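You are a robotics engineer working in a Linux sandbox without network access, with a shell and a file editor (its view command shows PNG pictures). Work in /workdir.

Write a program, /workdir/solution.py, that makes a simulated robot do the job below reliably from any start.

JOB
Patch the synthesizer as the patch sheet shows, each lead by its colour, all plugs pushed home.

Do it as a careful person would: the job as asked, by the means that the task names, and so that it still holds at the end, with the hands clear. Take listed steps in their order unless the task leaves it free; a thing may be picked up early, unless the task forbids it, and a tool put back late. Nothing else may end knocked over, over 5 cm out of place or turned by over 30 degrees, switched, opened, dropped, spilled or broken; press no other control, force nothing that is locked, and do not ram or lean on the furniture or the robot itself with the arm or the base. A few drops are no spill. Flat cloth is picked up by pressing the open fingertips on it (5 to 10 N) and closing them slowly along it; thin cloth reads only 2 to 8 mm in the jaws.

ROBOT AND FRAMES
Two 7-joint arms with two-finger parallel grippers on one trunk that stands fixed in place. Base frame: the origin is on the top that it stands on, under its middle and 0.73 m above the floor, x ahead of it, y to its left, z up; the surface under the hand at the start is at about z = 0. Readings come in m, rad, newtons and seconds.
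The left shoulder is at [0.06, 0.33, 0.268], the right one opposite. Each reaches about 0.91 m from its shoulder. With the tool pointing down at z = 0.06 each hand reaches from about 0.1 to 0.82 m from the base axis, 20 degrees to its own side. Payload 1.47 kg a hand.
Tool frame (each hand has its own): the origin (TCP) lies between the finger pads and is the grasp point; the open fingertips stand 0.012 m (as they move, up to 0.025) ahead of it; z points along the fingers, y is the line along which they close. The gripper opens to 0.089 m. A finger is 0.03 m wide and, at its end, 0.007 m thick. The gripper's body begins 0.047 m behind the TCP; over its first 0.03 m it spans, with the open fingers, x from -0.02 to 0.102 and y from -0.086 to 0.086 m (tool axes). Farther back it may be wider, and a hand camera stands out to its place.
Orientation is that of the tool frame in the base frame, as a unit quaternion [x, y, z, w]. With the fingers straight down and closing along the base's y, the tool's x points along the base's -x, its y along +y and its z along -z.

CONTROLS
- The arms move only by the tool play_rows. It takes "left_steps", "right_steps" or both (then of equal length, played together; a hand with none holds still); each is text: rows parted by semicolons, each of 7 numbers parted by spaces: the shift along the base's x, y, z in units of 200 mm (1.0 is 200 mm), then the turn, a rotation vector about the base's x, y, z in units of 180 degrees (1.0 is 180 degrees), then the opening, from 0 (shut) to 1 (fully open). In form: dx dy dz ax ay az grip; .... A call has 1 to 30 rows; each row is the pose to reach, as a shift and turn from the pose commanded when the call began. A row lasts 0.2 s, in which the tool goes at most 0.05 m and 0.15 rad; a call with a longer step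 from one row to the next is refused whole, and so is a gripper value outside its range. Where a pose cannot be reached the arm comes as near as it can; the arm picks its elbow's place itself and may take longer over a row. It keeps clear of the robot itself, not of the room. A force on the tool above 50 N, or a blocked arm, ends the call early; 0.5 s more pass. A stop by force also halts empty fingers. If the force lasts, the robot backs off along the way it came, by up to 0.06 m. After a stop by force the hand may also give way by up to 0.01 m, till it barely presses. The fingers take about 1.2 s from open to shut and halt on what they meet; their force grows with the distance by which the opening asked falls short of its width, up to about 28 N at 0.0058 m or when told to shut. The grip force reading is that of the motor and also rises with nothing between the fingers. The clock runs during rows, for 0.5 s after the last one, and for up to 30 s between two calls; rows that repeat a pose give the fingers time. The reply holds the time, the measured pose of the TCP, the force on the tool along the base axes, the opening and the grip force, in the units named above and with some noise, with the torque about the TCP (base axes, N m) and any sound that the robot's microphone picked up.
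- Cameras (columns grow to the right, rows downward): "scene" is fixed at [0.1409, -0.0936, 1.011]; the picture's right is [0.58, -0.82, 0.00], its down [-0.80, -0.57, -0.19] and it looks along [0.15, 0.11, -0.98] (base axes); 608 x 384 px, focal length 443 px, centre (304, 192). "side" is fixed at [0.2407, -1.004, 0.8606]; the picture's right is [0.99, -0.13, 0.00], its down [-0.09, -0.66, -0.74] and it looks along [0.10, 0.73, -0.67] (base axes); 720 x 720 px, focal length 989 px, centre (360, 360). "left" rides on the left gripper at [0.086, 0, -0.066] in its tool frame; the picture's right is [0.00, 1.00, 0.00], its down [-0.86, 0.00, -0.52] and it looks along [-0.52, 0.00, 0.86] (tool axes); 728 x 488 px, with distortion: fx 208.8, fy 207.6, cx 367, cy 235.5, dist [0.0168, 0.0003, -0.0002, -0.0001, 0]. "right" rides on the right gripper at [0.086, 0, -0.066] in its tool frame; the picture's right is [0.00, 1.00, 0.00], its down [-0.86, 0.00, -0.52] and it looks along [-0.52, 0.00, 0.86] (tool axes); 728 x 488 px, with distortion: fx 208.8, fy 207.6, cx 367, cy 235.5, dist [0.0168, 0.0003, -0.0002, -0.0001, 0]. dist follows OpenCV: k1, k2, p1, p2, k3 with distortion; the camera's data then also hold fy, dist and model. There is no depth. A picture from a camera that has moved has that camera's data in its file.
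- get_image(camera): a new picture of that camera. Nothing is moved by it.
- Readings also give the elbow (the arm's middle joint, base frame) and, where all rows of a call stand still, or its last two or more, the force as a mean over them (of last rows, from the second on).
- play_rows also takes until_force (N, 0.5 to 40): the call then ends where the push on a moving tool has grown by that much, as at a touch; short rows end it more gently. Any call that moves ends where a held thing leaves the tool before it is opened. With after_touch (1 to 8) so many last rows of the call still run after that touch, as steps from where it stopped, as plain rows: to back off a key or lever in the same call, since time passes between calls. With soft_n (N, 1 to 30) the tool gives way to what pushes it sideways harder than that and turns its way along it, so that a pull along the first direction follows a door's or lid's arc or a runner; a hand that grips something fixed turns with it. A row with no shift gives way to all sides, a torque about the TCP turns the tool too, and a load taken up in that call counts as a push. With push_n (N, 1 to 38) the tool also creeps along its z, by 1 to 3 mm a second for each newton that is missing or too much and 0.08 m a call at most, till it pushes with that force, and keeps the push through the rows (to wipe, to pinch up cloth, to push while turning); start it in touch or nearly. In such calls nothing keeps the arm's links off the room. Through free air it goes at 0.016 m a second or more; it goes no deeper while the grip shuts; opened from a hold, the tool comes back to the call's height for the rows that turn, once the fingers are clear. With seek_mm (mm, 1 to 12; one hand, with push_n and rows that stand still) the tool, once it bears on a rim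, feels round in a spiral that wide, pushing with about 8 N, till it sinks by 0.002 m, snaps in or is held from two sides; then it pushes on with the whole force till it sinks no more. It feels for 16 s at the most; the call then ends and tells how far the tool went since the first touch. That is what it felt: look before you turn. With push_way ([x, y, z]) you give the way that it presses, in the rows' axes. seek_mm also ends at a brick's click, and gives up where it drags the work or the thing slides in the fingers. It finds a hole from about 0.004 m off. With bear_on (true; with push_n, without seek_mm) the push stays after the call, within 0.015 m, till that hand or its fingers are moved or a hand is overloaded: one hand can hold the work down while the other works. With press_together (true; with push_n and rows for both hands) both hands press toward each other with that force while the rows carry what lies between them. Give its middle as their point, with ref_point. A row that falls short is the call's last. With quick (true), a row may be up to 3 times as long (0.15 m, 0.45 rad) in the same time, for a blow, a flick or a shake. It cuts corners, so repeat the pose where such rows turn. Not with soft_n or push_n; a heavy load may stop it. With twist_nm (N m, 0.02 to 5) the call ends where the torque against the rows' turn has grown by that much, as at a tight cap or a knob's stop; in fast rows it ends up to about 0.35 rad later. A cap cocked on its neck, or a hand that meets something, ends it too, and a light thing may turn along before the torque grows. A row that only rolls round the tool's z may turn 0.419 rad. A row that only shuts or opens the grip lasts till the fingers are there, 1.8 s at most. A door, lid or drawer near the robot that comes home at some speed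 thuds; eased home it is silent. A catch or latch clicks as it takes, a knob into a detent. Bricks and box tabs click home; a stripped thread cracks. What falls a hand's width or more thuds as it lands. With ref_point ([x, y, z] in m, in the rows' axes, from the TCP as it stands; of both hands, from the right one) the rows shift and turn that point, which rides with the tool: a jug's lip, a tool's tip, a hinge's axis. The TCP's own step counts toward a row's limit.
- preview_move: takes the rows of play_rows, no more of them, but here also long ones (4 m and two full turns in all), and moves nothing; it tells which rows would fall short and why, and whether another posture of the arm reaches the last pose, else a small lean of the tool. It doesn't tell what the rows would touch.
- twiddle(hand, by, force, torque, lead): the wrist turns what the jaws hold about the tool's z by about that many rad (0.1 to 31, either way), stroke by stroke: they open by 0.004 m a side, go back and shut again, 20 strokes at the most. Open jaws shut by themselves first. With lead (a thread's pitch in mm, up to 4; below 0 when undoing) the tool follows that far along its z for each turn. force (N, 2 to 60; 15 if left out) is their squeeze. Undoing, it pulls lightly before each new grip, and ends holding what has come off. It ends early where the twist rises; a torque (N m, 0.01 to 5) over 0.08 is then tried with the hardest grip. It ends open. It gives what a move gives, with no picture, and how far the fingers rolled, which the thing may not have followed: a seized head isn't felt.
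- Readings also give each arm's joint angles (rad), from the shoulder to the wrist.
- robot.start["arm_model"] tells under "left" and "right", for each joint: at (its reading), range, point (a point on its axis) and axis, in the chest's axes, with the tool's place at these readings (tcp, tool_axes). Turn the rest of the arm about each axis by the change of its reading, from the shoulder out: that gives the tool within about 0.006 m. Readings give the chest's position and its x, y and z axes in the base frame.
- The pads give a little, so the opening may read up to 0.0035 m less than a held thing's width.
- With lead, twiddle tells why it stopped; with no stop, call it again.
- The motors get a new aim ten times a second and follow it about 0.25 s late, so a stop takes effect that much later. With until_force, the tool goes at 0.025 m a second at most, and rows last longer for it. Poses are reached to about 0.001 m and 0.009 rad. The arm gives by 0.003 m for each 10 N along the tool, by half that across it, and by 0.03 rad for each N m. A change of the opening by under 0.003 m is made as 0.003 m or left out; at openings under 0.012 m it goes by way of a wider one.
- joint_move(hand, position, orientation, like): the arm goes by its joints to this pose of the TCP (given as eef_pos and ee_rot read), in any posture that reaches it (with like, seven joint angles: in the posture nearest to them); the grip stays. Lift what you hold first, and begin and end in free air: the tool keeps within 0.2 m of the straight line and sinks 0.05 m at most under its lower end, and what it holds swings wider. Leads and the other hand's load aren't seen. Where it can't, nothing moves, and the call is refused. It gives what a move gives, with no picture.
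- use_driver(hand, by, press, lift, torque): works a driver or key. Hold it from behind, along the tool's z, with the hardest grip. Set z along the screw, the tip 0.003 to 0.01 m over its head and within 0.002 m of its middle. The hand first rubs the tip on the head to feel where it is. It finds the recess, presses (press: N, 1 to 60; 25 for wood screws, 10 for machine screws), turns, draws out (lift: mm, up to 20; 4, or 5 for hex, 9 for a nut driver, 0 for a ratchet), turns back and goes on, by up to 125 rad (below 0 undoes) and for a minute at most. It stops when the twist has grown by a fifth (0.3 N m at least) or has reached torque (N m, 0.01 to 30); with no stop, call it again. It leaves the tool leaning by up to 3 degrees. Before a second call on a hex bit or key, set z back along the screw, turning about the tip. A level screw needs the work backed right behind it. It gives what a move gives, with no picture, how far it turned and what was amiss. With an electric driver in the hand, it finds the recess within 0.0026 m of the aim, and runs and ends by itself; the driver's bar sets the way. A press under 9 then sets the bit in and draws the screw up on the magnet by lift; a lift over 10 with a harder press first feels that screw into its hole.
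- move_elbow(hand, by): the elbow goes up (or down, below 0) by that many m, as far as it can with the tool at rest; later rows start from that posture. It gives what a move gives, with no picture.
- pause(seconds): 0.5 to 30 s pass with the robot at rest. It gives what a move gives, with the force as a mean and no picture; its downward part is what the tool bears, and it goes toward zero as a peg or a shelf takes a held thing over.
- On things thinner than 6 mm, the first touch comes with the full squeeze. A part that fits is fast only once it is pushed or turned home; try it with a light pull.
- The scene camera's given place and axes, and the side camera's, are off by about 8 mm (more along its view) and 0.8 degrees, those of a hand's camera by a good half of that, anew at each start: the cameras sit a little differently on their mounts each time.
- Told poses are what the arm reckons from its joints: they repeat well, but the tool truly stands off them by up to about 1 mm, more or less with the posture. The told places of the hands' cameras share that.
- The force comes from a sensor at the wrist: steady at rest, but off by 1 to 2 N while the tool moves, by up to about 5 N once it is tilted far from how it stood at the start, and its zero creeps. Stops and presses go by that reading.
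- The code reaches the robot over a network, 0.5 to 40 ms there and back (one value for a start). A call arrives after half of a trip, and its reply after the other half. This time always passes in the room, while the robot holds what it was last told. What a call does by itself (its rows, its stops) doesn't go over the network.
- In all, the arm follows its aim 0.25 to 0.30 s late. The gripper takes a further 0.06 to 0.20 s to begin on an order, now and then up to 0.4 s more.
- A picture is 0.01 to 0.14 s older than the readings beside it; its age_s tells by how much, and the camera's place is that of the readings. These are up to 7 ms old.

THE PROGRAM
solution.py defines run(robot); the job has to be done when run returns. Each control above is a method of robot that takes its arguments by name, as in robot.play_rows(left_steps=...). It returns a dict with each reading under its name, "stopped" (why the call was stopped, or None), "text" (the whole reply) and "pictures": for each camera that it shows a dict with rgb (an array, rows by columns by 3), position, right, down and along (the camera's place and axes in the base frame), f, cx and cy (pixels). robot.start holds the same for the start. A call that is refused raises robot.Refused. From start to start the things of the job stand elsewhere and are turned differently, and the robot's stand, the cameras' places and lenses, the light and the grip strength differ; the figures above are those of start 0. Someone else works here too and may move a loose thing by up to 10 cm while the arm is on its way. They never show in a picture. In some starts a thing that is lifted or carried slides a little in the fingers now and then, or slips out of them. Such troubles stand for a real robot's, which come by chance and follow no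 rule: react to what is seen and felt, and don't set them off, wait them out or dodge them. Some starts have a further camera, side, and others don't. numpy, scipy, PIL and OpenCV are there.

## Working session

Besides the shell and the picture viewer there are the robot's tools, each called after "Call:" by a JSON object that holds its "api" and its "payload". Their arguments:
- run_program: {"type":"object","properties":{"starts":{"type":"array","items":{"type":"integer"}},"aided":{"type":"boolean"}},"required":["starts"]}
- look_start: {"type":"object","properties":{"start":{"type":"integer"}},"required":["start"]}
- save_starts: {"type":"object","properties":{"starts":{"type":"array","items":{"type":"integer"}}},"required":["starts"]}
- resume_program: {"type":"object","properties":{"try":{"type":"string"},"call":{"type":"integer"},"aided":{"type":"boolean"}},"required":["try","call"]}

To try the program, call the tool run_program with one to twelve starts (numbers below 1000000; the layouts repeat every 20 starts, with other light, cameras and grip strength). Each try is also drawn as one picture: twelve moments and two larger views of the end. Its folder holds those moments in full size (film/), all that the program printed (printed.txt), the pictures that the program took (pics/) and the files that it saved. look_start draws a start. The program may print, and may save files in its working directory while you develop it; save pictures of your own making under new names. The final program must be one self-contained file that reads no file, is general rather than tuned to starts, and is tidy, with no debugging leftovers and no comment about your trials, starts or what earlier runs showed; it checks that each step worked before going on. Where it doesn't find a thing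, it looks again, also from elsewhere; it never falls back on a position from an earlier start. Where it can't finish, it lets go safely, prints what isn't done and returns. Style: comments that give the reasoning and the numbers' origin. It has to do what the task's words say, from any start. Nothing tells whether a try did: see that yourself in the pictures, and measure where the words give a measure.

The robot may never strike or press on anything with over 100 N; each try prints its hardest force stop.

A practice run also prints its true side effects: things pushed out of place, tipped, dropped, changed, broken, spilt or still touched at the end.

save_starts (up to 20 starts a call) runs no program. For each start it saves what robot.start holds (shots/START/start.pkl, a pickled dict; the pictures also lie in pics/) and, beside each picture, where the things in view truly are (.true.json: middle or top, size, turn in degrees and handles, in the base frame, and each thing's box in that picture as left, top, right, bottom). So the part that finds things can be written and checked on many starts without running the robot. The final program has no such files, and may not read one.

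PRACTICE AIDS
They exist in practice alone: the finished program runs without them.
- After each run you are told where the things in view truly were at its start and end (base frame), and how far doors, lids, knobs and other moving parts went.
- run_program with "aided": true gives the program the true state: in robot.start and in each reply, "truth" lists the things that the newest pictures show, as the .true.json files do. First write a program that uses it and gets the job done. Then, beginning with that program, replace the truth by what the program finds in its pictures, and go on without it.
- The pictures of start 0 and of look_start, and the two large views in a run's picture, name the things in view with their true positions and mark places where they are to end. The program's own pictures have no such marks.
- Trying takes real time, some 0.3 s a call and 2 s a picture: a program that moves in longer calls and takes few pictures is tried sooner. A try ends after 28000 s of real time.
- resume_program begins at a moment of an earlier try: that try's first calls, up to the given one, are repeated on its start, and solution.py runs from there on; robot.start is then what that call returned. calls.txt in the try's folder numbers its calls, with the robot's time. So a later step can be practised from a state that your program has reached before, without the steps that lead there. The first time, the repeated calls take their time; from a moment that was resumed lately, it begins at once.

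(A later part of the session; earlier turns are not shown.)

```bash
cd /workdir; sed -n 1,460p src/d_job.py
```

```text
# -------------------------------------------------------------------------------- planning

# How to take a plug: the kind of grip, the tool's pose and opening, the arm's posture, the plug in
# the tool, and how far the pads reach down past its axis.
Grip = namedtuple("Grip", "hand tool joints kind opening plug held depth cost")

# Where the tail of a held plug's mate is, and how far from it the held one's may go.
Leash = namedtuple("Leash", "at length")

# A kind of grip: its leans over the cord, its stations along the plug, the hand's turns, the
# openings to come down with, and the least and greatest opening once the fingers are closed.
Kind = namedtuple("Kind", "leans stations flips openings widths")
THICK, THIN = (0.012, 0.018), (0.002, 0.018)  # the barrel is 15 mm thick, the pin 6 and the cord 4
STEEP = Kind((-25, -12, 0, 12, 25), [-0.004], (0, 180), (0.030, 0.023, 0.020), THICK)
# Leaning far, the fingers' corner takes the rear of the barrel and the plug can go straight in.
LEANING = STEEP._replace(leans=(40, 45, 50, 55, 60), stations=[-0.010], flips=[0])
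# A plug that is hemmed in is first drawn out: by its pin, by the cord at its tail, or by the two
# ends of its barrel, with the hand's flat side to what is in the way.
BY_PIN = STEEP._replace(stations=[0.036], openings=(0.023, 0.014), widths=THIN)
BY_TAIL = BY_PIN._replace(stations=[-0.036])
BY_ENDS = Kind((-16, -8, 0, 8, 16), np.linspace(-0.015, 0.015, 9), (0, 180), [0.054], (0.03, 0.042))

HOVER = 0.015  # the plug's tip over the panel when a carry ends


def in_tool(tool, plug):
    """A plug as the closing fingers set it: in the plane midway between them."""
    return Plug(to_frame(tool, plug.centre) * (1, 0, 1), unit(plug.axis @ tool.axes * (1, 0, 1)))


def in_world(tool, held):
    return Plug(to_world(tool, held.centre), tool.axes @ held.axis)


def compose(frame, pose):
    return Pose(to_world(frame, pose.at), frame.axes @ pose.axes)


def backed(tool, by):
    return Pose(tool.at - by * tool.axes[:, 2], tool.axes)


def frame_of(plug):
    """A frame on a plug with x along it and y level."""
    level = np.cross(Z, plug.axis)
    y = unit(level) if np.linalg.norm(level) > 0.05 else Y
    x = unit(plug.axis - y * (plug.axis @ y))
    return Pose(plug.centre, np.column_stack([x, y, np.cross(x, y)]))


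def find_grips(hand, plug, kind):
    """The grips of a kind that have room and that the arm can take."""
    scene, target, skews = hand.scene, plug, (0, -8, 8)
    height = plug.centre[2] - scene.ground(plug.centre[None])[0] - BARREL_RADIUS
    rolls = (0, -4, 4) if height < 0.0035 else (0, -10, 10, -25, 25, -45, 45)
    if kind is BY_ENDS:
        if height > 0.008:
            return []
        # The fingers press the plug level, and are placed as if it lay crosswise.
        target = Plug(plug.centre - height * Z, frame_of(plug).axes[:, 1])
        rolls, skews = [0], (0, -8, 8, -16, 16)
    elif abs(plug.axis[2]) > 0.7:
        rolls = range(-180, 180, 20)
    frame, tools, costs, grips = frame_of(target), [], [], []
    for lean, station, flip, roll, skew in itertools.product(*kind[:3], rolls, skews):
        # A skewed hand swivels the plug into line as it closes.
        axes = frame.axes @ turn(Z, skew) @ turn(X, roll) @ turn(Y, 180 - lean) @ turn(Z, 180)
        # The plug's axis crosses the pads at this point, 12 mm above their lowest corner.
        x, slope = -0.0105 * np.clip(lean / 35, -1, 1), np.radians(abs(lean))
        cross = np.array([x, 0, 0.025 - (0.012 - (0.0155 - abs(x)) * np.sin(slope)) / np.cos(slope)])
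        if kind is BY_ENDS:
            cross = 0.025 * Z  # the fingertips come to rest on the sleeve and the pin
        tools.append(Pose(target.centre + station * target.axis - axes @ cross, axes @ turn(Z, flip)))
        costs.append(0.04 * abs(skew) + 0.01 * abs(roll) + 40 * abs(station) * (kind is BY_ENDS)
                     + 0.02 * abs(lean - (54 if kind is LEANING else 0)))
    tools = stack(tools)
    for narrowness, opening in enumerate(kind.openings):
        tips = carry_points(tools, gripper_points(opening)[:16])
        lift = np.maximum((scene.ground(tips, 0.004) + 0.001 - tips[..., 2]).max(axis=1), 0)
        depths = 0.012 - lift * frame.axes[2, 2]
        poses = Pose(tools.at + lift[:, None] * Z, tools.axes)
        fit = np.flatnonzero((depths > (0.0015 if kind.widths is THIN else 0.0042)) & (lift < 0.012))
        room = scene.hand_room(Pose(poses.at[fit], poses.axes[fit]), opening, plug)
        fit, room = fit[room > 0.003], room[room > 0.003]
        if not len(fit):
            continue
        joints, awkward = hand.best_postures(Pose(poses.at[fit], poses.axes[fit]), hand.other.parked[None])
        blind = behind_case(scene.synth, plug.centre + 0.008 * Z,
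                            poses.at[fit] + poses.axes[fit] @ CAMERA.at)
        totals = (np.array(costs)[fit] + awkward + blind + 3 * shortfall(room, 0.009)
                  + 4 * shortfall(depths[fit], 0.007) + 0.5 * narrowness ** 2)
        for tips in scene.failed_grips:
            off = np.linalg.norm(poses.at[fit] + 0.025 * poses.axes[fit, :, 2] - tips, axis=1)
            totals += 2 * (off < 0.015) + 1.5 * (off < 0.06)
        for i, posture, total in zip(fit, joints, totals):
            if np.isfinite(total):
                tool = Pose(poses.at[i], poses.axes[i])
                grips.append(Grip(hand, tool, posture, kind, opening, plug, in_tool(tool, target),
                                  depths[i], total))
    return grips


def plan_approach(hand, tool, joints):
    """The postures that go over the cords and straight down toward a pose, or None.

    They end 3 cm above it at least, and with the hand still higher than a seated plug.
    """
    near = raised(tool, max(OVER_PLUGS - to_world(tool, hand.outline)[:, 2].min(), 0.03))
    first = blend(tool, near)
    ascent, cost = hand.route(first + blend(near, raised(near, hand.headroom(near))), joints)
    way = hand.way_to(ascent[-1], 30) if np.isfinite(cost) else None
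    return None if way is None else np.concatenate([way, ascent[len(first) - 1:-1][::-1]])


def upright(held, place, yaw):
    """The tool pose that stands a held plug upright with its tip at a place."""
    tilt = np.degrees(np.arctan2(held.axis[0], held.axis[2]))
    axes = turn(Z, yaw) @ DOWN @ turn(Y, -tilt)
    return Pose(place - axes @ (held.centre + TIP * held.axis), axes)


def pushing_pose(place, yaw):
    """The tool pose with the fingertips on the shoulder of a plug that is home at a place."""
    return Pose(place + (COLLAR - SHOULDER + 0.025) * Z, turn(Z, yaw) @ DOWN)


def low_way(scene, start, goal, held, but=None):
    """Poses that take a held plug from one tool pose to another, and the cost of their detour.

    The way is kept as low as there is room for, if need be by a bow toward the robot, as a high
    way would hoist the lead's other plug.
    """
    lifts, ways = np.arange(0, 0.24, 0.015), []
    straight = blend(start, goal, held.centre)
    heights = np.array([to_world(pose, held.centre)[2] for pose in straight])
    stems = np.concatenate([scene.plug_obstacles(but), scene.cord_stems()])
    for bow in (0, 0.03, 0.06):
        poses = [Pose(pose.at - bow * np.sin(np.pi * (i + 1) / len(straight)) * X, pose.axes)
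                 for i, pose in enumerate(straight)]
        tools = stack([raised(pose, lift) for pose in poses for lift in lifts])
        plug = carry_points(tools, plug_points(held))
        apart = np.linalg.norm(plug[:, ::3, None] - stems, axis=-1).min(axis=(1, 2), initial=np.inf)
        bent = gripper_distances(tools, 0.015, scene.cord_stems()).min(axis=1, initial=np.inf)
        room = np.min([scene.hand_room(tools, 0.015, but), scene.room(plug).min(axis=1) - 0.005,
                       apart - 0.01, bent + 0.005], axis=0).reshape(len(poses), -1)
        # Near its end the way needs no more room than the end itself has.
        needed = np.minimum(0.018, room[-1, 0] - 0.002 + 0.004 * np.arange(len(poses))[::-1])
        tight = room < needed[:, None]
        least = np.where(tight.any(axis=1), len(lifts) - tight[:, ::-1].argmax(axis=1), 0) * 0.015
        wanted = heights + np.maximum(least, np.append(least[1:], 0))
        # Go up once and down once.
        wanted = np.minimum(np.maximum.accumulate(wanted), np.maximum.accumulate(wanted[::-1])[::-1])
        marks = [start, raised(start, max(wanted[0] - heights[0], 0.025)),
                 *(raised(pose, max(lift, 0.025 - 0.008 * i))
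                   if i < 4 else raised(pose, lift)
                   for i, (pose, lift) in enumerate(zip(poses, wanted - heights))), goal]
        ways.append((through(marks), 20 * (wanted.max() - heights[-1]) + 8 * bow))
    return min(ways, key=lambda way: way[1])


def high_way(scene, start, goal, held, leash):
    """The like, but straight up, over the loops as far as the lead's length allows, and down."""
    tail, marks = held.centre + TAIL * held.axis, []
    outline = np.concatenate([gripper_points(0.015), plug_points(held)])
    for pose in (start, *blend(start, goal, tail)):
        away, lowest = to_world(pose, tail) - leash.at, to_world(pose, outline)[:, 2].min()
        spare = np.sqrt(max(leash.length ** 2 - away[0] ** 2 - away[1] ** 2, 0)) - away[2]
        marks.append(raised(pose, np.clip(spare, OVER_CORDS - lowest, scene.ceiling - lowest)))
    return through([start, *marks, goal]), 0


def plan_carry(hand, start, joints, held, jack, leash=None, but=None):
    """The best way from a tool pose to the hover over a jack: its cost, its poses and the hand's
    yaw at its end. It is the high way if a leash is given, and else the low one."""
    scene, place, yaws = hand.scene, hand.scene.jack(jack), np.arange(-180, 180, 10)
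    tools = stack([upright(held, place + (COLLAR - TIP) * Z, yaw) for yaw in yaws])
    room = scene.hand_room(tools, 0.027, but)
    bent = shortfall(gripper_distances(tools, 0.027, scene.cord_stems()), 0.02).sum(axis=1)
    over_panel = scene.ground(carry_points(tools, CAMERA.at[None]))[:, 0] > BOARD_Z
    postures, costs = hand.best_postures(tools, hand.other.parked[None])
    costs += (3 * shortfall(room, 0.01) + 0.1 * bent + 0.5 * over_panel
              + 0.3 * np.nan_to_num(np.abs(postures[:, 6] - joints[6])))
    costs[room < 0.003] = np.inf
    plans = [(np.inf, None, None)]
    for i in np.argsort(costs)[:14]:
        if costs[i] < plans[-1][0] and len(plans) < 3:
            goal = upright(held, place + HOVER * Z, yaws[i])
            poses, cost = (high_way(scene, start, goal, held, leash) if leash else
                           low_way(scene, start, goal, held, but))
            leaving = [] if leash else blend(goal, raised(goal, hand.headroom(goal)))
            cost += costs[i] + hand.route(poses + leaving, joints)[1]
            if cost < plans[-1][0]:
                plans.append((cost, poses, yaws[i]))
    return plans[-1]


def along_plug(held):
    """In the holder's frame, its pose with the fingers along the barrel, 13 mm short of the collar."""
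    axes = np.column_stack([np.cross(Y, held.axis), Y, held.axis])
    return Pose(held.centre + (0.0055 - 0.025) * held.axis, axes)


def vice_poses(held):
    """In the holder's frame, the other hand's poses on the pin, 8 mm clear of the collar.

    It closes at right angles to the holder, so its pads set the plug in just that plane in which
    it can slide between the holder's.
    """
    return [Pose(held.centre + 0.042 * held.axis - 0.014 * z,
                 np.column_stack([held.axis, np.cross(z, held.axis), z])) for z in (Y, -Y)]


def plan_meetings(holder, leash):
    """The holder's pose, the other hand's posture some way short of a vice pose, and which that is.

    The plug and the other hand form a V over the cords. The best meeting comes first.
    """
    scene, held, along = holder.scene, holder.held, along_plug(holder.held)
    tools, vices, choices, costs = [], [], [], []
    for choice, vice in enumerate(vice_poses(held)):
        down, across = unit(held.axis + vice.axes[:, 2]), unit(held.axis - vice.axes[:, 2])
        own = np.column_stack([across, np.cross(down, across), down])
        points = np.concatenate([holder.outline, to_world(vice, gripper_points(0.04))]) - held.centre
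        for bearing, tilt, lean in itertools.product(range(50, 131, 20), (-15, 0, 15), range(-40, 41, 20)):
            axes = turn(Z, holder.side * bearing) @ turn(Y, tilt) @ turn(X, lean) @ DOWN @ own.T
            if axes[2, 2] > -0.25:
                continue
            for x, y in itertools.product((0.29, 0.36), (-0.08, 0, 0.08)):
                place = np.array([x, scene.synth.at[1] + y, 0])
                tail = place + TAIL * axes @ held.axis - leash.at
                spare = np.sqrt(max(leash.length ** 2 - tail[0] ** 2 - tail[1] ** 2, 0)) - tail[2]
                drop = -(points @ axes[2]).min()
                place[2] = np.clip(spare, OVER_CORDS + drop, scene.ceiling + drop)
                sunk = scene.ceiling + drop - place[2]
                tools.append(Pose(place - axes @ held.centre, axes))
                vices.append(backed(compose(tools[-1], vice), max(0.08, 0.02 + 1.7 * sunk)))
                choices.append(choice)
                costs.append(4 * np.linalg.norm(place - leash.at) + 40 * sunk)
    before, awkward = holder.best_postures(stack(tools))
    costs = costs + awkward + 0.3 * np.nan_to_num(np.abs(before - holder.joints).max(axis=1))
    fit = np.argsort(costs)[:min(200, np.isfinite(costs).sum())]
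    if not len(fit):
        return []
    after, later = holder.best_postures(stack([compose(tools[i], along) for i in fit]))
    helping, also = holder.other.best_postures(stack([vices[i] for i in fit]), before[fit])
    totals = costs[fit] + later + also + np.nan_to_num(np.abs(after - before[fit]).max(axis=1)) ** 2 / 4
    return [(tools[fit[k]], helping[k], choices[fit[k]])
            for k in np.argsort(totals)[:30] if np.isfinite(totals[k])]


# --------------------------------------------------------------------------------- the job

class Job:
    def __init__(self, robot):
        self.robot, self.reading, self.scene = robot, robot.start, Scene()
        self.left, self.right = self.hands = Hand(self, "left"), Hand(self, "right")
        self.left.other, self.right.other = self.right, self.left
        self.patch = {}
        self.leash = LEASH      # shortened whenever the lead in hand tugs
        self.proud = []         # the jacks whose plugs were seen not to be home
        self.felt_home = set()  # those of them that a second push has found or brought home
        self.doubtful = False   # whether a plug that was put in may have come out again
        self.last_seen = {}     # colour: where to look first for its loose plugs

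    def call(self, control, **arguments):
        try:
            self.reading = getattr(self.robot, control)(**arguments)
        except self.robot.Refused as refusal:
            raise Refusal(f"the robot refused a move: {refusal}") from None
        if heard(self.reading, "pop"):  # the sound of a plug being pulled from its seat
            self.doubtful = True
            self.felt_home.clear()
        if "leant on" in self.reading["text"]:
            print("An arm has touched something.")

    def hand_for(self, point):
        return self.left if point[1] > 0 else self.right

    def free_jacks(self):
        return [jack for jack in JACKS if jack not in self.scene.seated]

    def pose_hand(self, hand, at, axes):
        joints, cost = hand.best_postures(stack([Pose(np.asarray(at), axes)]))
        if not np.isfinite(cost[0]):
            raise Trouble(f"the {hand.name} hand cannot get there")
        hand.travel(joints[0])

    # ---- finding things

    def find_synth(self):
        """Find the panel, from where the hands are or else from other places."""
        views = [hand.look() for hand in self.hands]
        for hand in self.hands:
            hand.grip(0.03)
        spots = iter(itertools.product((0.36, 0.28, 0.46), (0.12, -0.12, 0.25, -0.25)))
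        while True:
            score, synth = max((find_panel(view, list(JACKS)) for view in views), key=lambda e: e[0])
            if score > 0.66:
                break
            spot = next(spots, None)
            if spot is None:
                raise Trouble("the synthesizer is nowhere to be seen")
            hand = self.hand_for(spot)
            self.pose_hand(hand, (*spot, 0.27), turn(Z, 20 * hand.side) @ DOWN)
            views = [hand.look()]
        self.scene.synth = synth
        self.place_wall()

    def place_wall(self):
        self.scene.doorpost = self.scene.synth.at + DOORPOST
        for hand in self.hands:
            hand.choose_parking()

    def calibrate(self):
        """Fit both cameras' mounts, from views of the panel with the hand turned and tilted, and
        with the panel to either side, which tells a turned camera from a turned panel."""
        sightings = []
        middle = to_world(self.scene.synth, (-0.035, 0, PANEL_Z))
        for hand in self.hands:
            hand.other.park()
            for yaw, pitch, roll, aside in ((0, 0, 0, -0.6), (0, 0, 0, 0), (0, 0, 0, 0.6),
                                            (-20, 10, -20, 0), (20, -30, 0, 0), (60, -10, 0, 0)):
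                axes = turn(Z, hand.side * yaw) @ turn(Y, pitch) @ turn(X, hand.side * roll) @ DOWN
                eye = middle - 0.217 * axes @ CAMERA.axes @ (hand.side * aside, -0.35, 1)
                try:
                    self.pose_hand(hand, eye - axes @ CAMERA.at, axes)
                except Trouble:
                    continue
                view = hand.look()
                self.follow_synth(view, 0.012)
                sightings.append((view, find_rings(view, self.scene.synth, JACKS, 0.014)))
        self.scene.synth, misfit = fit_panel(sightings, self.scene.synth,
                                             [hand.camera for hand in self.hands])
        for hand in self.hands:
            views = [view for view, rings in sightings if view.camera is hand.camera and len(rings) > 7]
            if len(views) < 3 or misfit > 0.6:
                raise Trouble("the cameras could not be calibrated")
            balance_white(views[0], self.scene.synth)
        self.place_wall()

    def follow_synth(self, view, reach=0.006):
        """Check the synthesizer's place in a view, and follow it if it has been moved.

        Gives True if it is found, False if it is missed, and None if the view cannot tell.
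        """
        scene, synth, free = self.scene, self.scene.synth, self.free_jacks()
        slants = {jack: angle_between(view.at - scene.jack(jack), Z) for jack in free}
        jacks = [jack for jack in free if view.shows(scene.jack(jack)) and slants[jack] < 60]
        rings = find_rings(view, synth, jacks, reach)
        if len(rings) > max(len(jacks) / 3, 1):
            # From a low angle, a small error in height would pass for a shift.
            rings = {jack: pixel for jack, pixel in rings.items() if slants[jack] < 50}
        elif len(jacks) < 3:
            return None
        else:
            # The jacks repeat every 5 cm, so only a view of nearly all tells a new place.
            synth = find_panel(view, free)[1]
            seen, rings = len(rings), find_rings(view, synth, free, 0.008)
            if len(rings) < max(len(free) - 2, seen + 2, 3):
                return None if seen else False
        if len(rings) > 2:
            synth, spots = fit_panel([(view, rings)], synth)[0], [JACKS[jack] for jack in rings]
            # One view alone may put it 3 mm off.
            if np.linalg.norm(to_world(synth, spots) - to_world(scene.synth, spots), axis=1).mean() > 0.0035:
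                scene.synth = synth
        return True

    def refind_synth(self):
        """Look down on the panel from several places, until its jacks are made out. If cords hide
        most of them, it is enough that the views do not speak against its place."""
        misses = 0
        for bearing, height in ((180, 80), (-120, 65), (120, 65), (180, 55), (-60, 70), (60, 70)):
            way = turn(Z, bearing) @ turn(Y, -height) @ X
            hand = self.left if 0 < bearing < 180 else self.right
            hand.other.park()
            found = self.follow_synth(hand.look_at(self.scene.synth.at + PANEL_Z * Z, 0.36,
                                                   lambda ways: angle_between(ways, way) / 10))
            if found:
                return
            misses += found is False
        if misses > 2:
            raise Trouble("the synthesizer's jacks cannot be made out")

    def find_patch(self):
        """Read the sheet, from in front of it and, if that fails, from other places."""
        for x, y, z, pitch in ((0.13, 0, 0.38, -28), (0.08, 0.1, 0.38, -33), (0.08, -0.1, 0.38, -33),
                               (0.15, 0, 0.42, -20), (0.02, 0, 0.36, -38)):
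            at = to_world(self.scene.synth, (x, y, z))
            hand = self.left if y > 0 else self.right
            try:
                hand.other.park()
                self.pose_hand(hand, at, self.scene.synth.axes @ turn(Y, pitch) @ DOWN)
                self.scene.sheet, self.patch = read_sheet(hand.look(), self.scene.synth)
                return
            except Trouble as trouble:
                print(f"Reading the sheet: {trouble}.")
        raise Trouble("the patch sheet could not be read")

    def may_be_loose(self, points):
        """Where a loose plug can be: not in the case, the sheet or a jack."""
        scene = self.scene
        free = (scene.room(points) > 0.003) & (points[:, 2] < 0.15)
        # The sheet's coloured marks would pass for plugs, were places close before it allowed.
        free &= ((scene.room(points + 0.02 * X) > 0) | (points[:, 0] < scene.synth.at[0] + 0.1)
                 | (points[:, 2] < 0.025))
        for jack in scene.seated:
            free &= segment_distance(points, scene.jack(jack), scene.jack(jack) + 0.04 * Z) > 0.013
        return free

    def look_round(self, hand, target, count=2):
        """Views of a place from well apart, from the open side of it."""
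        outward = unit((target - self.scene.synth.at) * (1, 1, 0) + 0.4 * Z)
        views = []
        for _ in range(count):
            def dislike(ways):
                return angle_between(ways, outward) / 40 + sum(
                    4 * shortfall(angle_between(ways, view.at - target), 40) for view in views)
            views.append(hand.look_at(target, 0.27, dislike))
        return views

    def survey(self):
        """Note where each lead's plugs lie."""
        for hand in self.hands:
            views = self.look_round(hand, to_world(self.scene.synth, (-0.09, hand.side * 0.26, 0.016)))
            for colour in self.patch:
                plugs = find_plugs(views, colour, self.scene.synth, self.may_be_loose)
                if len(plugs) > len(self.scene.loose.get(colour, ())):
                    self.scene.loose[colour] = plugs[:2]
                    self.last_seen[colour] = plugs[0].centre
            hand.park()

    def find_loose(self, colour):
        """Look for a lead's loose plugs where they last were, then all round the synthesizer."""
        scene = self.scene
        spots = [to_world(scene.synth, spot) for spot in
                 ((-0.05, 0.25, 0.016), (-0.05, -0.25, 0.016), (-0.16, 0, 0.016), (0, 0, 0.075),
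                  (0.14, 0.15, 0.016), (0.14, -0.15, 0.016))]
        if colour in self.last_seen:
            first = self.last_seen[colour]
            spots = [first] + sorted(spots, key=lambda spot: np.linalg.norm(spot - first))
        for spot in spots:
            hand = self.hand_for(spot)
            try:
                hand.other.park()
                views = self.look_round(hand, spot, 3)
            except Trouble as trouble:
                print(f"Looking for the {colour} lead: {trouble}.")
                continue
            for other in self.patch:
                missing = 2 - list(scene.seated.values()).count(other)
                near = [plug for plug in scene.loose.get(other, ())
                        if np.linalg.norm(plug.centre - spot) < 0.2]
                if missing and (near or other == colour):
                    plugs = find_plugs(views, other, scene.synth, self.may_be_loose)[:missing]
                    scene.loose[other] = [self.settled(plug) for plug in plugs]
                    if plugs:
                        self.last_seen[other] = plugs[0].centre
            if scene.loose.get(colour):
                return scene.loose[colour]
        raise Trouble(f"no loose {colour} plug is to be seen")
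```

```bash
cd /workdir; sed -n 461,924p src/d_job.py
```

```text
    def settled(self, plug):
        """A plug that is seen lying flat, within the error of seeing, is taken to do so."""
        height = self.scene.ground(plug.centre[None])[0] + BARREL_RADIUS
        if abs(plug.centre[2] - height) < 0.002 and abs(plug.axis[2]) < 0.07:
            return Plug(np.append(plug.centre[:2], height), unit(plug.axis * (1, 1, 0)))
        return plug

    # ---- handling a plug

    def grips_on(self, plugs, kind):
        """Both hands' grips on these plugs, best first; a hand rather keeps to its own side."""
        grips = [grip._replace(cost=grip.cost + 1.5 * (hand is not self.hand_for(plug.centre)))
                 for hand in self.hands for plug in plugs for grip in find_grips(hand, plug, kind)]
        return sorted(grips, key=lambda grip: grip.cost)

    def choose_grip(self, plugs):
        """The best grip on one of these plugs, and the way to it."""
        grips = []
        for kind, extra, enough in ((LEANING, 0, 0), (STEEP, 0, 5), (BY_PIN, 4, 5), (BY_ENDS, 4, 6),
                                    (BY_TAIL, 5, np.inf)):
            grips += [grip._replace(cost=grip.cost + extra) for grip in self.grips_on(plugs, kind)]
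            grips.sort(key=lambda grip: grip.cost)
            tried = []
            while grips and grips[0].cost < enough and len(tried) < 60:
                grip = grips.pop(0)
                # Where one grip has no way to it, those with much the same posture have none.
                if not any(np.abs(grip.joints - joints).max() < 0.15 for joints in tried):
                    path = plan_approach(*grip[:3])
                    if path is not None:
                        return grip, path
                    tried.append(grip.joints)
        raise Trouble("a plug lies where no grip has room")

    def choose_direct(self, plugs, jacks):
        """The best grip, way to it and jack for taking a plug straight to a jack, or None."""
        scene, kinds, options = self.scene, {}, []
        for grip in self.grips_on(plugs, LEANING):
            # Of the many like grips, try a few that differ in the wrist's turn or in their lean.
            found = kinds.setdefault((grip.hand, id(grip.plug)), set())
            kind = (grip.joints[6] > 0, round(grip.held.axis[0], 1))
            path = None if kind in found or len(found) == 3 else plan_approach(*grip[:3])
            if path is None:
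                continue
            found.add(kind)
            outlying = np.linalg.norm(grip.plug.centre - scene.synth.at)
            for jack in jacks:
                # The lead's other plug should be left in the open, not dragged to the case.
                drag = max(np.linalg.norm(other.centre - scene.jack(jack)) * (other is not grip.plug)
                           for other in plugs)
                options.append((grip.cost + 30 * max(drag - 0.3, 0) + 60 * outlying, grip, path, jack))
        least, best = np.inf, None
        for cost, grip, path, jack in sorted(options, key=lambda option: option[0]):
            if cost + 2 < least:  # hardly any carry costs less than 2
                cost += plan_carry(*grip[:3], grip.held, jack, but=grip.plug)[0]
                if cost < least:
                    least, best = cost, (grip, path, jack)
        return best

    def take(self, grip, path, colour):
        """Come down over a plug, make sure of it from close by, and close on it."""
        hand, scene, plug, tool = grip.hand, self.scene, grip.plug, grip.tool
        if abs(hand.width - grip.opening) > 0.002:
            hand.grip(grip.opening)
        scene.failed_grips.append(to_world(tool, 0.025 * Z))  # struck off once it has served
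        hand.follow(path, 0.005)
        if not hand.creep(blend(hand.pose, raised(tool, 0.03)), touch=4, step=0.004):
            raise Trouble("something is in the hand's way")
        seen, matches = fit_plug([hand.look()], colour, scene.synth, plug)
        if matches[0, 0] > 0.35 and (matches[0, 1] < 0.42 or angle_between(seen.axis, plug.axis) > 15
                                     or np.linalg.norm(seen.centre - plug.centre) > 0.007):
            scene.failed_grips.pop()
            raise Trouble(f"the {colour} plug is not where it was")
        # Feel for the ground, which the fingertips are to clear by a millimetre.
        if hand.slide(raised(tool, 0.02), step=0.002, touch=3) or hand.feel_down(0.0235):
            hand.slide(raised(hand.pose, 0.0008))
        if hand.pose.at[2] - tool.at[2] > max(grip.depth - 0.0015, 0.0015):
            raise Trouble("something lies under the fingers")
        free = hand.read("wrist_force")
        hand.close_on(in_world(tool, grip.held), grip.kind.widths)
        push = (hand.read("wrist_force") - free) * (1, 1, 0)
        if np.linalg.norm(push) > 2.5:  # the fingers have wedged the plug against something
            hand.slide(Pose(hand.pose.at + 0.004 * unit(push), hand.pose.axes), step=0.001, touch=4)
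        scene.loose[colour] = [other for other in scene.loose[colour] if other is not grip.plug]

    def draw_out(self, hand, colour, plug):
        """Lay a plug that has just been gripped down near by, where it has room all round."""
        scene, start, leash = self.scene, hand.pose, self.leash_of(colour)
        if scene.ground(plug.centre[None])[0] > BOARD_Z:
            self.let_go(hand, colour)
            return

        def room(shifts):
            points = (plug_points(plug) + shifts[:, None]) * (1, 1, 0)
            return box_distance(to_frame(scene.synth, points), CASE).min(axis=1)

        shifts = np.array([length * turn(Z, bearing) @ X for length in (0.05, 0.08, 0.11)
                           for bearing in range(0, 360, 15)])
        points = (plug_points(plug) + shifts[:, None]) * (1, 1, 0)
        apart = np.linalg.norm(points[:, :, None] - scene.plug_obstacles() * (1, 1, 0), axis=-1)
        stretch = np.linalg.norm(plug.centre + shifts - leash.at, axis=1) - (leash.length - 0.03)
        # It is to end clear of the case and of other plugs, and not to scrape along the case.
        costs = (3 * shortfall(room(shifts), 0.06) + 6 * shortfall(room(0.02 * unit(shifts)), 0.018)
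                 + 3 * shortfall(apart.min(axis=(1, 2), initial=1), 0.04)
                 + 5 * np.linalg.norm(shifts, axis=1) + 30 * np.maximum(stretch, 0)
                 + (np.ptp(scene.ground(points), axis=1) > 0))
        least, best = np.inf, None
        for i in np.argsort(costs):
            end = Pose(start.at + shifts[i] + 0.022 * Z, start.axes)
            poses = through([start, raised(start, 0.022), end])
            if costs[i] < least and scene.hand_room(stack(poses), hand.opening).min() > 0.002:
                ascent = blend(end, raised(end, hand.headroom(end)))
                cost = costs[i] + hand.route(poses + ascent, hand.joints)[1] / 2
                if cost < least:
                    least, best = cost, poses
        if best:
            self.carry(hand, best, back=1)
        self.last_seen[colour] = plug.centre + (hand.pose.at - start.at) * (1, 1, 0)
        hand.feel_down(0.035)
        hand.grip(hand.width + 0.014)
        hand.rise()

    def leash_of(self, colour):
        """The leash on a held plug, from its mate in a jack or lying loose."""
        scene = self.scene
        ends = [scene.jack(jack) + (COLLAR - TAIL) * Z for jack, own in scene.seated.items() if own == colour]
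        ends += [plug.centre for plug in scene.loose[colour]]
        return Leash(ends[0] if ends else self.last_seen[colour], self.leash)

    def carry(self, hand, poses, back=3):
        """Take the held plug through the poses, and tell whether it got there without a tug."""
        if hand.creep(poses, back=back):
            return True
        print("A cord has tugged at the hand.")
        self.leash -= 0.035
        if self.leash < LEASH - 0.15:
            raise Trouble("the cord is caught")
        return False

    def carry_to_any(self, hand, colour, goals):
        """Take the held plug the high way to the first goal that can be reached; gives its index."""
        for i, goal in enumerate(goals):
            poses = high_way(self.scene, hand.pose, goal, hand.held, self.leash_of(colour))[0]
            if np.isfinite(hand.route(poses, hand.joints)[1]):
                return i if self.carry(hand, poses) else None
        raise Trouble(f"the {hand.name} arm finds no way for the plug")

    def regrip(self, hand, colour):
        """While the other hand holds the pin like a vice, swing the fingers in line with the plug."""
        vice = hand.other
        vice.grip(0.04)
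        for skip in range(0, 24, 4):
            meetings = plan_meetings(hand, self.leash_of(colour))[skip:]
            i = self.carry_to_any(hand, colour, [meeting[0] for meeting in meetings])
            if i is None:
                continue
            _, waiting, choice = meetings[i]
            on_pin = compose(hand.pose, vice_poses(hand.held)[choice])
            closing, cost = vice.route(blend(vice.arm.tool_at(waiting), on_pin), waiting)
            swing = blend(hand.pose, compose(hand.pose, along_plug(hand.held)), hand.held.centre)
            if np.isfinite(cost) and np.isfinite(hand.route(swing, hand.joints, closing[-1:])[1]):
                path = vice.way_to(waiting, 60)
                if path is not None:
                    break
        else:
            raise Trouble("the hands find no place to meet")
        vice.follow(path)
        vice.glide(backed(on_pin, 0.03))
        if vice.slide(on_pin, step=0.005, touch=6):
            raise Trouble("something is in the other hand's way")
        vice.close_on(in_world(hand.pose, hand.held), THIN)
        plug = in_world(vice.pose, vice.held)
        along, pivot = compose(hand.pose, along_plug(in_tool(hand.pose, plug))), hand.held.centre
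        hand.grip(0.026)
        hand.glide(along, pivot)
        hand.slide(along)
        hand.close_on(plug, THICK)
        vice.grip(0.03)
        vice.glide(backed(vice.pose, 0.07))
        vice.park()

    def bring(self, hand, colour, jack, low):
        """Carry the held plug to the hover over a jack; gives the hand's yaw there."""
        scene = self.scene
        for _ in range(6):
            leash, synth = None if low else self.leash_of(colour), scene.synth
            _, poses, yaw = plan_carry(hand, hand.pose, hand.joints, hand.held, jack, leash)
            if poses is None and not low:
                break
            # A loop that has caught on the low way comes off if all of that way is retraced.
            if poses is not None and self.carry(hand, poses, len(poses) if low else 3):
                if self.follow_synth(hand.look()) is False:
                    raise Trouble("the synthesizer is not where it was")
                if np.linalg.norm(scene.jack(jack) - to_world(synth, JACKS[jack])) < 0.008:
                    return yaw
            low = False
        raise Trouble("the arm cannot carry the plug to its jack")

    def find_hole(self, hand, jack, yaw):
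        """Feel for a jack with the plug's tip, and tell whether it went in.

        The plug may have tilted between the pads, which the hand's camera cannot see, so the tip
        is tried mostly along that line. It only taps, as rubbing would tilt the plug further.
        """
        place, axes = self.scene.jack(jack), turn(Z, yaw)
        taps = itertools.product(np.linspace(-0.012, 0.012, 11), (0, 0.002, -0.002), [0.004])
        for tap in sorted(taps, key=lambda tap: np.hypot(tap[0], 2.5 * tap[1]))[:21]:
            hand.slide(upright(hand.held, place + axes @ tap, yaw), step=0.004, touch=4)
            # With 8 N, the jack's chamfer draws in a tip that is up to 1.5 mm off.
            hand.feel_down(0.0135, step=0.0006, touch=8)
            depth = place[2] + TIP - in_world(hand.pose, hand.held).centre[2]
            if depth > 0.0055:  # beside a jack's ring, the tip sinks by 3 mm
                if abs(tap[0]) > 0.003:
                    # With its tip held, the plug turns upright as the hand goes back over it.
                    hand.slide(Pose(hand.pose.at - tap[0] * axes[:, 0], hand.pose.axes),
                               step=0.001, touch=5)
                return True
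            hand.slide(raised(hand.pose, 0.004 + max(depth, 0)))
        return False

    def insert(self, hand, colour, jack, low):
        """Put the held plug into a jack. If the tip misses it, the plug is set anew in the grip."""
        yaw = self.bring(hand, colour, jack, low)
        if not self.find_hole(hand, jack, yaw):
            print(f"The {colour} plug did not find its jack.")
            self.regrip(hand, colour)
            yaw = self.bring(hand, colour, jack, low=False)
            if not self.find_hole(hand, jack, yaw):
                raise Trouble(f"the {colour} plug does not find its jack")
        # A light push takes the pin 19 mm down to the jack's spring, and a firm one past it.
        for force in (9, 22):
            snapped = hand.press(force, 5, seek_mm=2.5)
            hand.check(touch=True)
            if snapped:
                break
            off = in_world(hand.pose, hand.held).centre - self.scene.jack(jack)
            # The plug may sit up to 8 mm lower in the fingers than it is reckoned to.
            if off[2] > TIP - 0.009 or np.linalg.norm(off[:2]) > 0.005:
                hand.hop(raised(hand.pose, 0.005), hand.joints)
                raise Trouble(f"the {colour} plug does not go in")
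        self.scene.seated[jack] = colour
        hand.grip(0.026)
        if not snapped:
            self.push_home(hand, jack, yaw)
        self.leave(hand, colour)

    def push_home(self, hand, jack, yaw):
        """Push a standing plug by its shoulder, with the fingers half closed on either side.
        Tells whether it was heard to snap or felt to be home."""
        home = pushing_pose(self.scene.jack(jack), yaw)
        for force in (30, 38):
            hand.glide(raised(home, 0.022), 0.025 * Z)
            hand.slide(raised(home, 0.022))
            hand.grip(0.0105)
            snapped = hand.press(force, 20, soft_n=3)
            proud = hand.pose.at[2] - home.at[2]
            hand.grip(0.026)
            if snapped or abs(proud) < 0.003:
                return True
        self.doubtful = True
        return False

    def leave(self, hand, colour):
        """Take the fingers off a seated plug and up, without pulling at a cord.

        A cord that runs round a finger catches on the pad's upper edge, so the hand first steps
        away from the side on which the cord passes.
        """
        hand.hop(raised(hand.pose, 0.008), hand.joints)
        hand.grip(0.036)
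        view, start = hand.look(), hand.pose
        fingers = [(0.0155, side * (0.023 + 0.2 * max(-0.01 - z, 0)), z)
                   for side in (-1, 1) for z in np.arange(-0.06, 0.012, 0.001)]
        in_front = view.lookup(view.mask(colour), to_world(start, fingers)).max() > 0.5
        away = unit(start.axes[:, 0] * (1, 1, 0)) * (-1 if in_front else 1)
        hand.slide(Pose(start.at + 0.035 * away + 0.012 * Z, start.axes), touch=3)
        hand.rise()

    def lay_down(self, hand, colour):
        """Put the held plug on the board beside the case, as near level as the grip allows."""
        scene, held = self.scene, hand.held
        tilt = np.degrees(np.arctan2(held.axis[0], held.axis[2]))
        lean = np.clip(np.copysign(90, tilt) - tilt, -50, 50)
        other_end = self.leash_of(colour).at
        tools, costs = [], []
        for x, y, yaw in itertools.product((-0.1, -0.04), (-0.28, -0.23, 0.23, 0.28), range(0, 360, 30)):
            spot, axes = to_world(scene.synth, (x, y, BOARD_Z)), turn(Z, yaw) @ DOWN @ turn(Y, lean)
            low = ((hand.outline - held.centre) @ axes[2]).min()
            tools.append(Pose(spot + (0.02 - low) * Z - axes @ held.centre, axes))
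            away = spot - other_end
            costs.append(40 * max(np.linalg.norm(away) - 0.28, 0)
                         + angle_between(axes @ held.axis, away) / 60)
        costs += hand.best_postures(stack(tools))[1]
        costs += 10 * shortfall(scene.hand_room(stack(tools), 0.03), 0.025)
        goals = [tools[i] for i in np.argsort(costs)[:min(12, np.isfinite(costs).sum())]]
        while self.carry_to_any(hand, colour, goals) is None:
            goals = goals[1:]

    def let_go(self, hand, colour):
        """After trouble: set down what is in the fingers, and take the hand up."""
        if hand.held is not None and hand.width > 0.003:
            hand.span = hand.width
            try:
                self.leash = LEASH - 0.05
                self.lay_down(hand, colour)
            except Trouble as trouble:
                print(f"Laying the {colour} plug down: {trouble}.")
            hand.span = 0
            with contextlib.suppress(Trouble):  # whatever stops it, the plug is as low as it goes
                hand.feel_down(hand.pose.at[2])
        if hand.held is not None:
            self.last_seen[colour] = in_world(hand.pose, hand.held).centre * (1, 1, 0) + 0.016 * Z
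        if hand.asked < 0.02:
            hand.grip(hand.width + 0.016)
        hand.rise()

    def plug_in(self, colour):
        """Put one of a lead's loose plugs into one of its empty jacks."""
        jacks = [jack for jack in self.patch[colour] if jack not in self.scene.seated]
        self.leash = LEASH
        self.refind_synth()
        plugs = self.find_loose(colour)
        for plug, jack in itertools.product(plugs, jacks):
            miss = segment_distance(self.scene.jack(jack), *plug_points(plug, COLLAR, TIP)[[0, -1]])
            if miss < 0.006 and angle_between(plug.axis, -Z) < 18:
                # It stands in its jack already; the inspection will tell whether it is home.
                self.scene.seated[jack], self.doubtful = colour, True
                self.scene.loose[colour] = [other for other in plugs if other is not plug]
                return
        for hand in self.hands:
            hand.park()
        direct = self.choose_direct(plugs, jacks) if len(jacks) == 2 else None
        grip, path = direct[:2] if direct else self.choose_grip(plugs)
        self.take(grip, path, colour)
        if direct:
            self.insert(grip.hand, colour, direct[2], low=True)
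        elif grip.kind.widths is not THICK:
            self.draw_out(grip.hand, colour, grip.plug)
        else:
            self.regrip(grip.hand, colour)
            jack = min(jacks, key=lambda jack: np.linalg.norm(self.scene.jack(jack) - grip.plug.centre))
            self.insert(grip.hand, colour, jack, low=False)
        self.scene.failed_grips.pop()

    def inspect(self):
        """Look at the plugs that were put in. Those that are gone are struck off; those that
        stand proud are given as a list of their jacks."""
        scene, views = self.scene, []
        self.refind_synth()
        middle = to_world(scene.synth, (-0.035, 0, HOME_Z))
        for hand in self.hands:
            hand.other.park()
            for bearing in (160, 110):
                way = turn(Z, hand.side * bearing) @ turn(Y, -40) @ X
                views.append(hand.look_at(middle + 0.04 * hand.side * Y, 0.3,
                                          lambda ways: angle_between(ways, way) / 20))
        self.doubtful, self.proud = False, []
        for jack, colour in list(scene.seated.items()):
            home = scene.jack(jack) + COLLAR * Z
            # Before it snaps home, a plug stands 10 to 12 mm higher.
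            if max(presence(views, colour, scene.synth, Plug(home + height * Z, -Z))
                   for height in (0, 0.012)) < 0.3:
                print(f"The {colour} plug is no longer in its jack.")
                del scene.seated[jack]
                self.last_seen[colour] = home
            elif jack not in self.felt_home:
                plug = fit_plug(views, colour, scene.synth, Plug(home, -Z))[0]
                # Its dark lower end makes it look 2 mm too high, its cord behind it up to 5 more.
                if plug.centre[2] - home[2] > 0.008:
                    self.proud.append(jack)

    def finish_push(self, jack):
        """Come down over a plug that stands proud, and push it home."""
        scene, colour = self.scene, self.scene.seated[jack]
        yaws = np.arange(-180, 180, 15)
        tools = stack([pushing_pose(scene.jack(jack), yaw) for yaw in yaws])
        hand = self.hand_for(scene.jack(jack))
        hand.other.park()
        hand.park()
        joints, costs = hand.best_postures(tools)
        costs += 5 * shortfall(scene.hand_room(tools, 0.036), 0.01)
        for i in np.argsort(costs)[:min(6, np.isfinite(costs).sum())]:
            path = plan_approach(hand, Pose(tools.at[i], tools.axes[i]), joints[i])
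            if path is not None:
                hand.grip(0.036)
                hand.follow(path)
                if self.push_home(hand, jack, yaws[i]):
                    self.felt_home.add(jack)
                self.leave(hand, colour)
                return
        raise Trouble("the hand has no room over its jack")

    def missing(self, colour):
        return [jack for jack in self.patch[colour] if jack not in self.scene.seated]

    def attempt(self, step, *arguments, colour=None):
        """Do a step. After trouble, leave the hands empty and raised, and tell what it was."""
        try:
            step(*arguments)
            return None
        except Trouble as trouble:
            print(f"Trouble: {trouble}.")
            for hand in sorted(self.hands, key=lambda hand: hand.held is not None):
                try:
                    self.let_go(hand, colour)
                except Trouble as further:
                    print(f"Letting go: {further}.")
            return str(trouble)

    def persist(self, step):
        """Try a step up to three times, and tell whether it worked."""
        return any(self.attempt(step) is None for _ in range(3))

    def remoteness(self, colour):
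        """How long a low way a lead's first plug needs; the back row counts as 0.1 m farther."""
        plug = self.last_seen.get(colour, self.scene.synth.at)
        return min(np.linalg.norm(self.scene.jack(jack) - plug) + 0.1 * (jack[0] == "OUT")
                   for jack in self.patch[colour])

    def patch_lead(self, colour):
        """Work at a lead until both plugs are in, or until one trouble has come four times."""
        troubles = []
        while self.missing(colour) and len(troubles) < 10:
            trouble = self.attempt(self.plug_in, colour, colour=colour)
            troubles.append(trouble)
            if self.doubtful:
                self.persist(self.inspect)
            if trouble and troubles.count(trouble) == 4:
                return

    def patch_all(self):
        # The leads with the longest way go first, while no cords cross it.
        colours = sorted(self.patch, key=self.remoteness, reverse=True)
        for _ in range(4):
            for colour in colours:
                self.patch_lead(colour)
            for jack in self.proud:
                self.attempt(self.finish_push, jack)
            self.doubtful = not self.persist(self.inspect)
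            if not self.left_undone():
                return

    def left_undone(self):
        if not self.patch:
            return ["no lead is patched"]
        name = "{} jack {}".format
        return ([f"no {colour} plug is in the {name(row, column + 1)}"
                 for colour in self.patch for row, column in self.missing(colour)]
                + [f"the plug in the {name(row, column + 1)} is not home" for row, column in self.proud]
                + ["the plugs could not be checked"] * self.doubtful)

    def do(self):
        if all(self.persist(step) for step in (self.find_synth, self.calibrate, self.find_patch)):
            self.attempt(self.survey)  # each plug is looked for again before it is taken
            self.patch_all()
        for hand in self.hands:
            self.attempt(hand.park)


def run(robot):
    job = Job(robot)
    job.do()
    undone = job.left_undone()
    print("Not done: " + "; ".join(undone) + "." if undone else "All four leads are patched.")
```

```bash
cd /workdir; ./sm 031_start90 | cut -c1-200; ./sg 031_start90 9 . 170 | head -70
```

```text
== 031_start90
0@81 red d-r OUT3 s ssnap 
1@183 red g-r regrip IN0 s ssnap 
2@358 green d-l IN3 s ssnap 
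3@489 green g-l regrip OUT5 s x push_home snap 
4@672 blue d-r OUT0 s x push_home snap 
5@822 blue g-r draw_out 
6@896 blue g-l regrip IN2 s ssnap 
7@1079 yellow d-r IN5 s ssnap 
8@1194 yellow g-l draw_out 
9@1263 yellow g-l  t1320 the held thing left the tool draw_out 
10@1343 yellow g-r regrip OUT1 s x push_home snap inspect "All four leads are patched." END 
SNAP 9 clock 1263.2
plug_in yellow
joint l #548 t1266 [0.5199, -0.0354, 0.4396] q [ 0.69 0.07 -0.02 1.5 -0.02 1.14 -1.22] dq0.07 F [0.0, -0.3, 0.6] w 0.0525 
joint l #549 t1268 [0.5753, 0.2659, 0.5516] q [ 0.13 -0.36 -0. 1.87 -0.01 0.78 -2.1 ] F [0.0, -0.1, 0.8] w 0.0525 
joint l #550 t1269 [0.5594, 0.3296, 0.5728] q [-0.01 -0.45 0.01 1.95 0. 0.7 -2.3 ] F [-0.4, 0.0, 0.3] w 0.0525 
joint r #551 t1271 [0.3227, -0.0796, 0.3391] q [ 0.6 -0.43 0. 2.16 0.26 1.39 -1.54] F [0.5, -0.1, 0.9] w 0.036 
view 78 right [ 0.289 -0.019 0.421]
find_loose yellow
joint r #552 t1274 [0.56, -0.3288, 0.5728] q [-0.02 -0.45 0.02 1.95 0.01 0.7 -2.3 ] F [-1.4, 0.6, -0.3] w 0.036 
joint r #553 t1275 [0.3076, -0.3184, 0.2215] q [ 0.06 -0.82 -0. 2.72 -0.01 1.23 -2.04] F [-0.1, 0.4, 0.2] w 0.036 
view 79 right [ 0.265 -0.242 0.282]
joint r #554 t1277 [0.3079, -0.3188, 0.31] q [ 0.02 -0.81 0.02 2.46 0.01 1.48 -2.06] F [-0.1, 0.2, -0.1] w 0.036 
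joint r #555 t1279 [0.2971, -0.3327, 0.2828] q [-0.15 -0.77 -0. 2.51 0.14 1.51 -1.17] F [0.3, 0.2, 0.1] w 0.036 
joint r #556 t1281 [0.2894, -0.3424, 0.2624] q [-0.36 -0.73 0.01 2.55 0.29 1.53 -0.3 ] F [0.4, 0.4, 1.0] w 0.036 
joint r #557 t1283 [0.287, -0.352, 0.2488] q [-0.55 -0.68 -0.01 2.6 0.42 1.55 0.59] F [0.9, -0.1, 1.0] w 0.036 
joint r #558 t1284 [0.2897, -0.3636, 0.2413] q [-0.75 -0.64 -0.01 2.64 0.57 1.58 1.47] F [0.9, 0.1, 0.9] w 0.036 
joint r #559 t1285 [0.2905, -0.3653, 0.2413] q [-0.78 -0.64 -0. 2.65 0.58 1.58 1.56] F [0.9, 0.2, 1.2] w 0.036 
view 80 right [ 0.217 -0.442 0.244]
joint r #560 t1286 [0.291, -0.3655, 0.3223] q [-0.8 -0.67 -0.01 2.45 0.58 1.79 1.68] F [1.0, 0.1, 1.0] w 0.036 
joint r #561 t1288 [0.319, -0.3584, 0.3056] q [-0.5 -0.45 -0.03 2.29 0.43 1.75 0.81] F [1.1, -0.2, 1.1] w 0.036 
joint r #562 t1290 [0.3588, -0.3371, 0.281] q [-0.26 -0.23 -0.01 2.14 0.29 1.71 -0.08] F [0.4, -0.1, 1.2] w 0.036 
joint r #563 t1292 [0.4016, -0.2955, 0.2488] q [-0.08 -0.02 0.07 1.99 0.15 1.68 -0.96] dq0.07 F [0.1, -0.5, 0.6] w 0.036 
joint r #564 t1293 [0.424, -0.2621, 0.2271] q [ 0.16 0.1 -0.03 1.9 0.07 1.65 -1.45] F [-0.5, -0.2, 0.2] w 0.036 
view 81 right [ 0.455 -0.175 0.279]
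<- fit_plug 0.1s ([79, 80, 81], 'yellow', 'c[ 0.2702 -0.2219 0.0174] ax[-0.932 -0.293 -0.214]', [[1.0, 0.99], [1.0, 0.91], [1.0, 0.97]])
<- fit_plug 0.1s ([79, 80, 81], 'yellow', 'c[ 0.5589 -0.1822 0.1151] ax[ 0.846 0.1 -0.524]', [[1.0, 0.58], [0.46, 0.91], [1.0, 0.0]])
<- fit_plug 0.1s ([79, 80, 81], 'yellow', 'c[ 0.2584 -0.1621 0.0827] ax[-0.099 -0.675 -0.731]', [[0.0, 0.0], [1.0, 0.93], [1.0, 0.3]])
<- fit_plug 0.1s ([79, 80, 81], 'yellow', 'c[ 0.3722 -0.1967 0.0635] ax[-0.881 -0.285 -0.377]', [[1.0, 0.48], [1.0, 0.55], [0.98, 0.62]])
<- fit_plug 0.2s ([79, 80, 81], 'yellow', 'c[ 0.3707 -0.1948 0.0578] ax[-0.849 -0.235 -0.474]', [[1.0, 0.51], [1.0, 0.59], [0.88, 0.5]])
<- fit_plug 0.2s ([79, 80, 81], 'yellow', 'c[ 0.3316 -0.2028 0.0298] ax[-0.876 -0.083 -0.475]', [[1.0, 0.3], [1.0, 0.56], [1.0, 0.65]])
<- find_loose 13.6s ['c[ 0.2702 -0.2219 0.0174] ax[-0.932 -0.293 -0.214]']
TRUTH []
joint r #565 t1296 [0.424, -0.2619, 0.319] q [ 0.15 0.07 -0.02 1.68 0.07 1.9 -1.43] F [-0.4, -0.1, 0.3] w 0.036 
joint r #566 t1297 [0.5531, -0.3054, 0.4571] q [ 0.07 -0.29 -0.02 1.87 0.01 1.07 -2.02] F [-0.5, 0.6, -0.3] w 0.036 
joint r #567 t1298 [0.5606, -0.3296, 0.5719] q [-0.01 -0.45 0.01 1.95 0.01 0.7 -2.31] F [-1.2, 0.6, -0.3] w 0.036 
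choose_grip
<- choose_grip 0.9s left c[ 0.2702 -0.2219 0.0174] ax[-0.932 -0.293 -0.214] open 0.054 cost 5.80 held [-0.0075 -0. 0.025 ] [1. 0. 0.] q [ 1.19 0.66 -0. 1.67 0. 0.81 -0.07
take yellow
joint l #568 t1302 [0.5622, 0.0775, 0.4795] q [ 0.43 -0.1 0.03 1.66 0.01 1. -1.44] F [-0.3, -0.1, 0.4] w 0.0525 
joint l #569 t1303 [0.4136, -0.1481, 0.3722] q [ 0.87 0.25 0.07 1.37 -0.02 1.31 -0.54] dq0.07 F [0.0, -0.1, 0.4] w 0.0525 
joint l #570 t1305 [0.2797, -0.2255, 0.3104] q [ 1.16 0.45 0.04 1.21 -0.02 1.48 -0.06] dq0.04 F [0.7, -0.1, 0.4] w 0.0525 
joint l #571 t1306 [0.2807, -0.2263, 0.1964] q [ 1.15 0.46 0.06 1.52 -0.03 1.16 -0.06] dq0.06 F [0.8, -0.3, 0.9] w 0.0525 
joint l #572 t1307 [0.2807, -0.2265, 0.1504] q [ 1.17 0.5 0.02 1.59 -0.01 1.05 -0.06] F [0.1, 0.2, 0.7] w 0.0525 
play_ l #573 t1312 [0.2801, -0.2266, 0.071] q [ 1.17 0.61 0.03 1.66 -0.02 0.87 -0.06] F [0.1, 0.2, 0.6] w 0.0525 4 
view 82 left [ 0.307 -0.305 0.13 ]
<- fit_plug 0.1s ([82], 'yellow', 'c[ 0.2703 -0.2232 0.0174] ax[-0.948 -0.236 -0.214]', [[1.0, 0.97]])
play_ l #574 t1314 [0.2805, -0.2263, 0.0618] q [ 1.17 0.62 0.03 1.66 -0.03 0.86 -0.05] F [0.0, 0.2, 0.1] w 0.0525 3 
play_ l #575 t1317 [0.2807, -0.2271, 0.0419] q [ 1.17 0.66 0.03 1.67 -0.04 0.82 -0.05] F [0.2, 0.5, 1.1] w 0.0525 3 [r12 TOUCH']
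play_ l #576 t1318 [0.2805, -0.227, 0.0429] q [ 1.17 0.66 0.03 1.67 -0.04 0.82 -0.05] F [-0.2, 0.1, 0.4] w 0.0525 
NOTE t1320 [r2 the held thing left the tool; the commanded pose is now the measured one']
play_ l #577 t1320 [0.2803, -0.2275, 0.0454] q [ 1.17 0.65 0.03 1.67 -0.04 0.82 -0.04] F [-0.2, 0.0, 1.3] w 0.036 [r2 the held thing left the tool; the commanded pose is 
<- take 12.5s c[ 0.2806 -0.2275 0.0165] ax[ 0.302 -0.953 0. ]
TRUTH []
draw_out yellow
play_ l #578 t1324 [0.3384, -0.2434, 0.0669] q [ 1.1 0.74 0.03 1.44 -0.03 0.95 -0.13] F [-0.3, 0.2, 0.0] w 0.036 3.5 
play_ l #579 t1326 [0.3581, -0.2477, 0.067] q [ 1.08 0.79 0.03 1.36 -0.03 0.99 -0.15] F [0.0, -0.2, -0.1] w 0.036 3.5 
play_ l #580 t1329 [0.3577, -0.2489, 0.0455] q [ 1.08 0.83 0.03 1.37 -0.04 0.95 -0.15] F [0.0, 0.1, 0.7] w 0.036 3 [r14 TOUCH']
play_ l #581 t1331 [0.3577, -0.2489, 0.0454] q [ 1.08 0.83 0.03 1.37 -0.04 0.95 -0.15] F [0.2, -0.1, 0.4] w 0.05 
play_ l #582 t1336 [0.3578, -0.248, 0.142] q [ 1.07 0.7 0.04 1.29 -0.04 1.15 -0.15] F [0.0, 0.1, 0.5] w 0.05 3 
play_ l #583 t1340 [0.3577, -0.2487, 0.2378] q [ 1.07 0.67 0.05 1.07 -0.05 1.4 -0.14] F [0.1, -0.2, 0.3] w 0.05 3 
play_ l #584 t1344 [0.3576, -0.2488, 0.3098] q [ 1.08 0.77 0.06 0.69 -0.05 1.68 -0.15] F [0.3, -0.1, -0.2] w 0.05 3 
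TRUTH []
```

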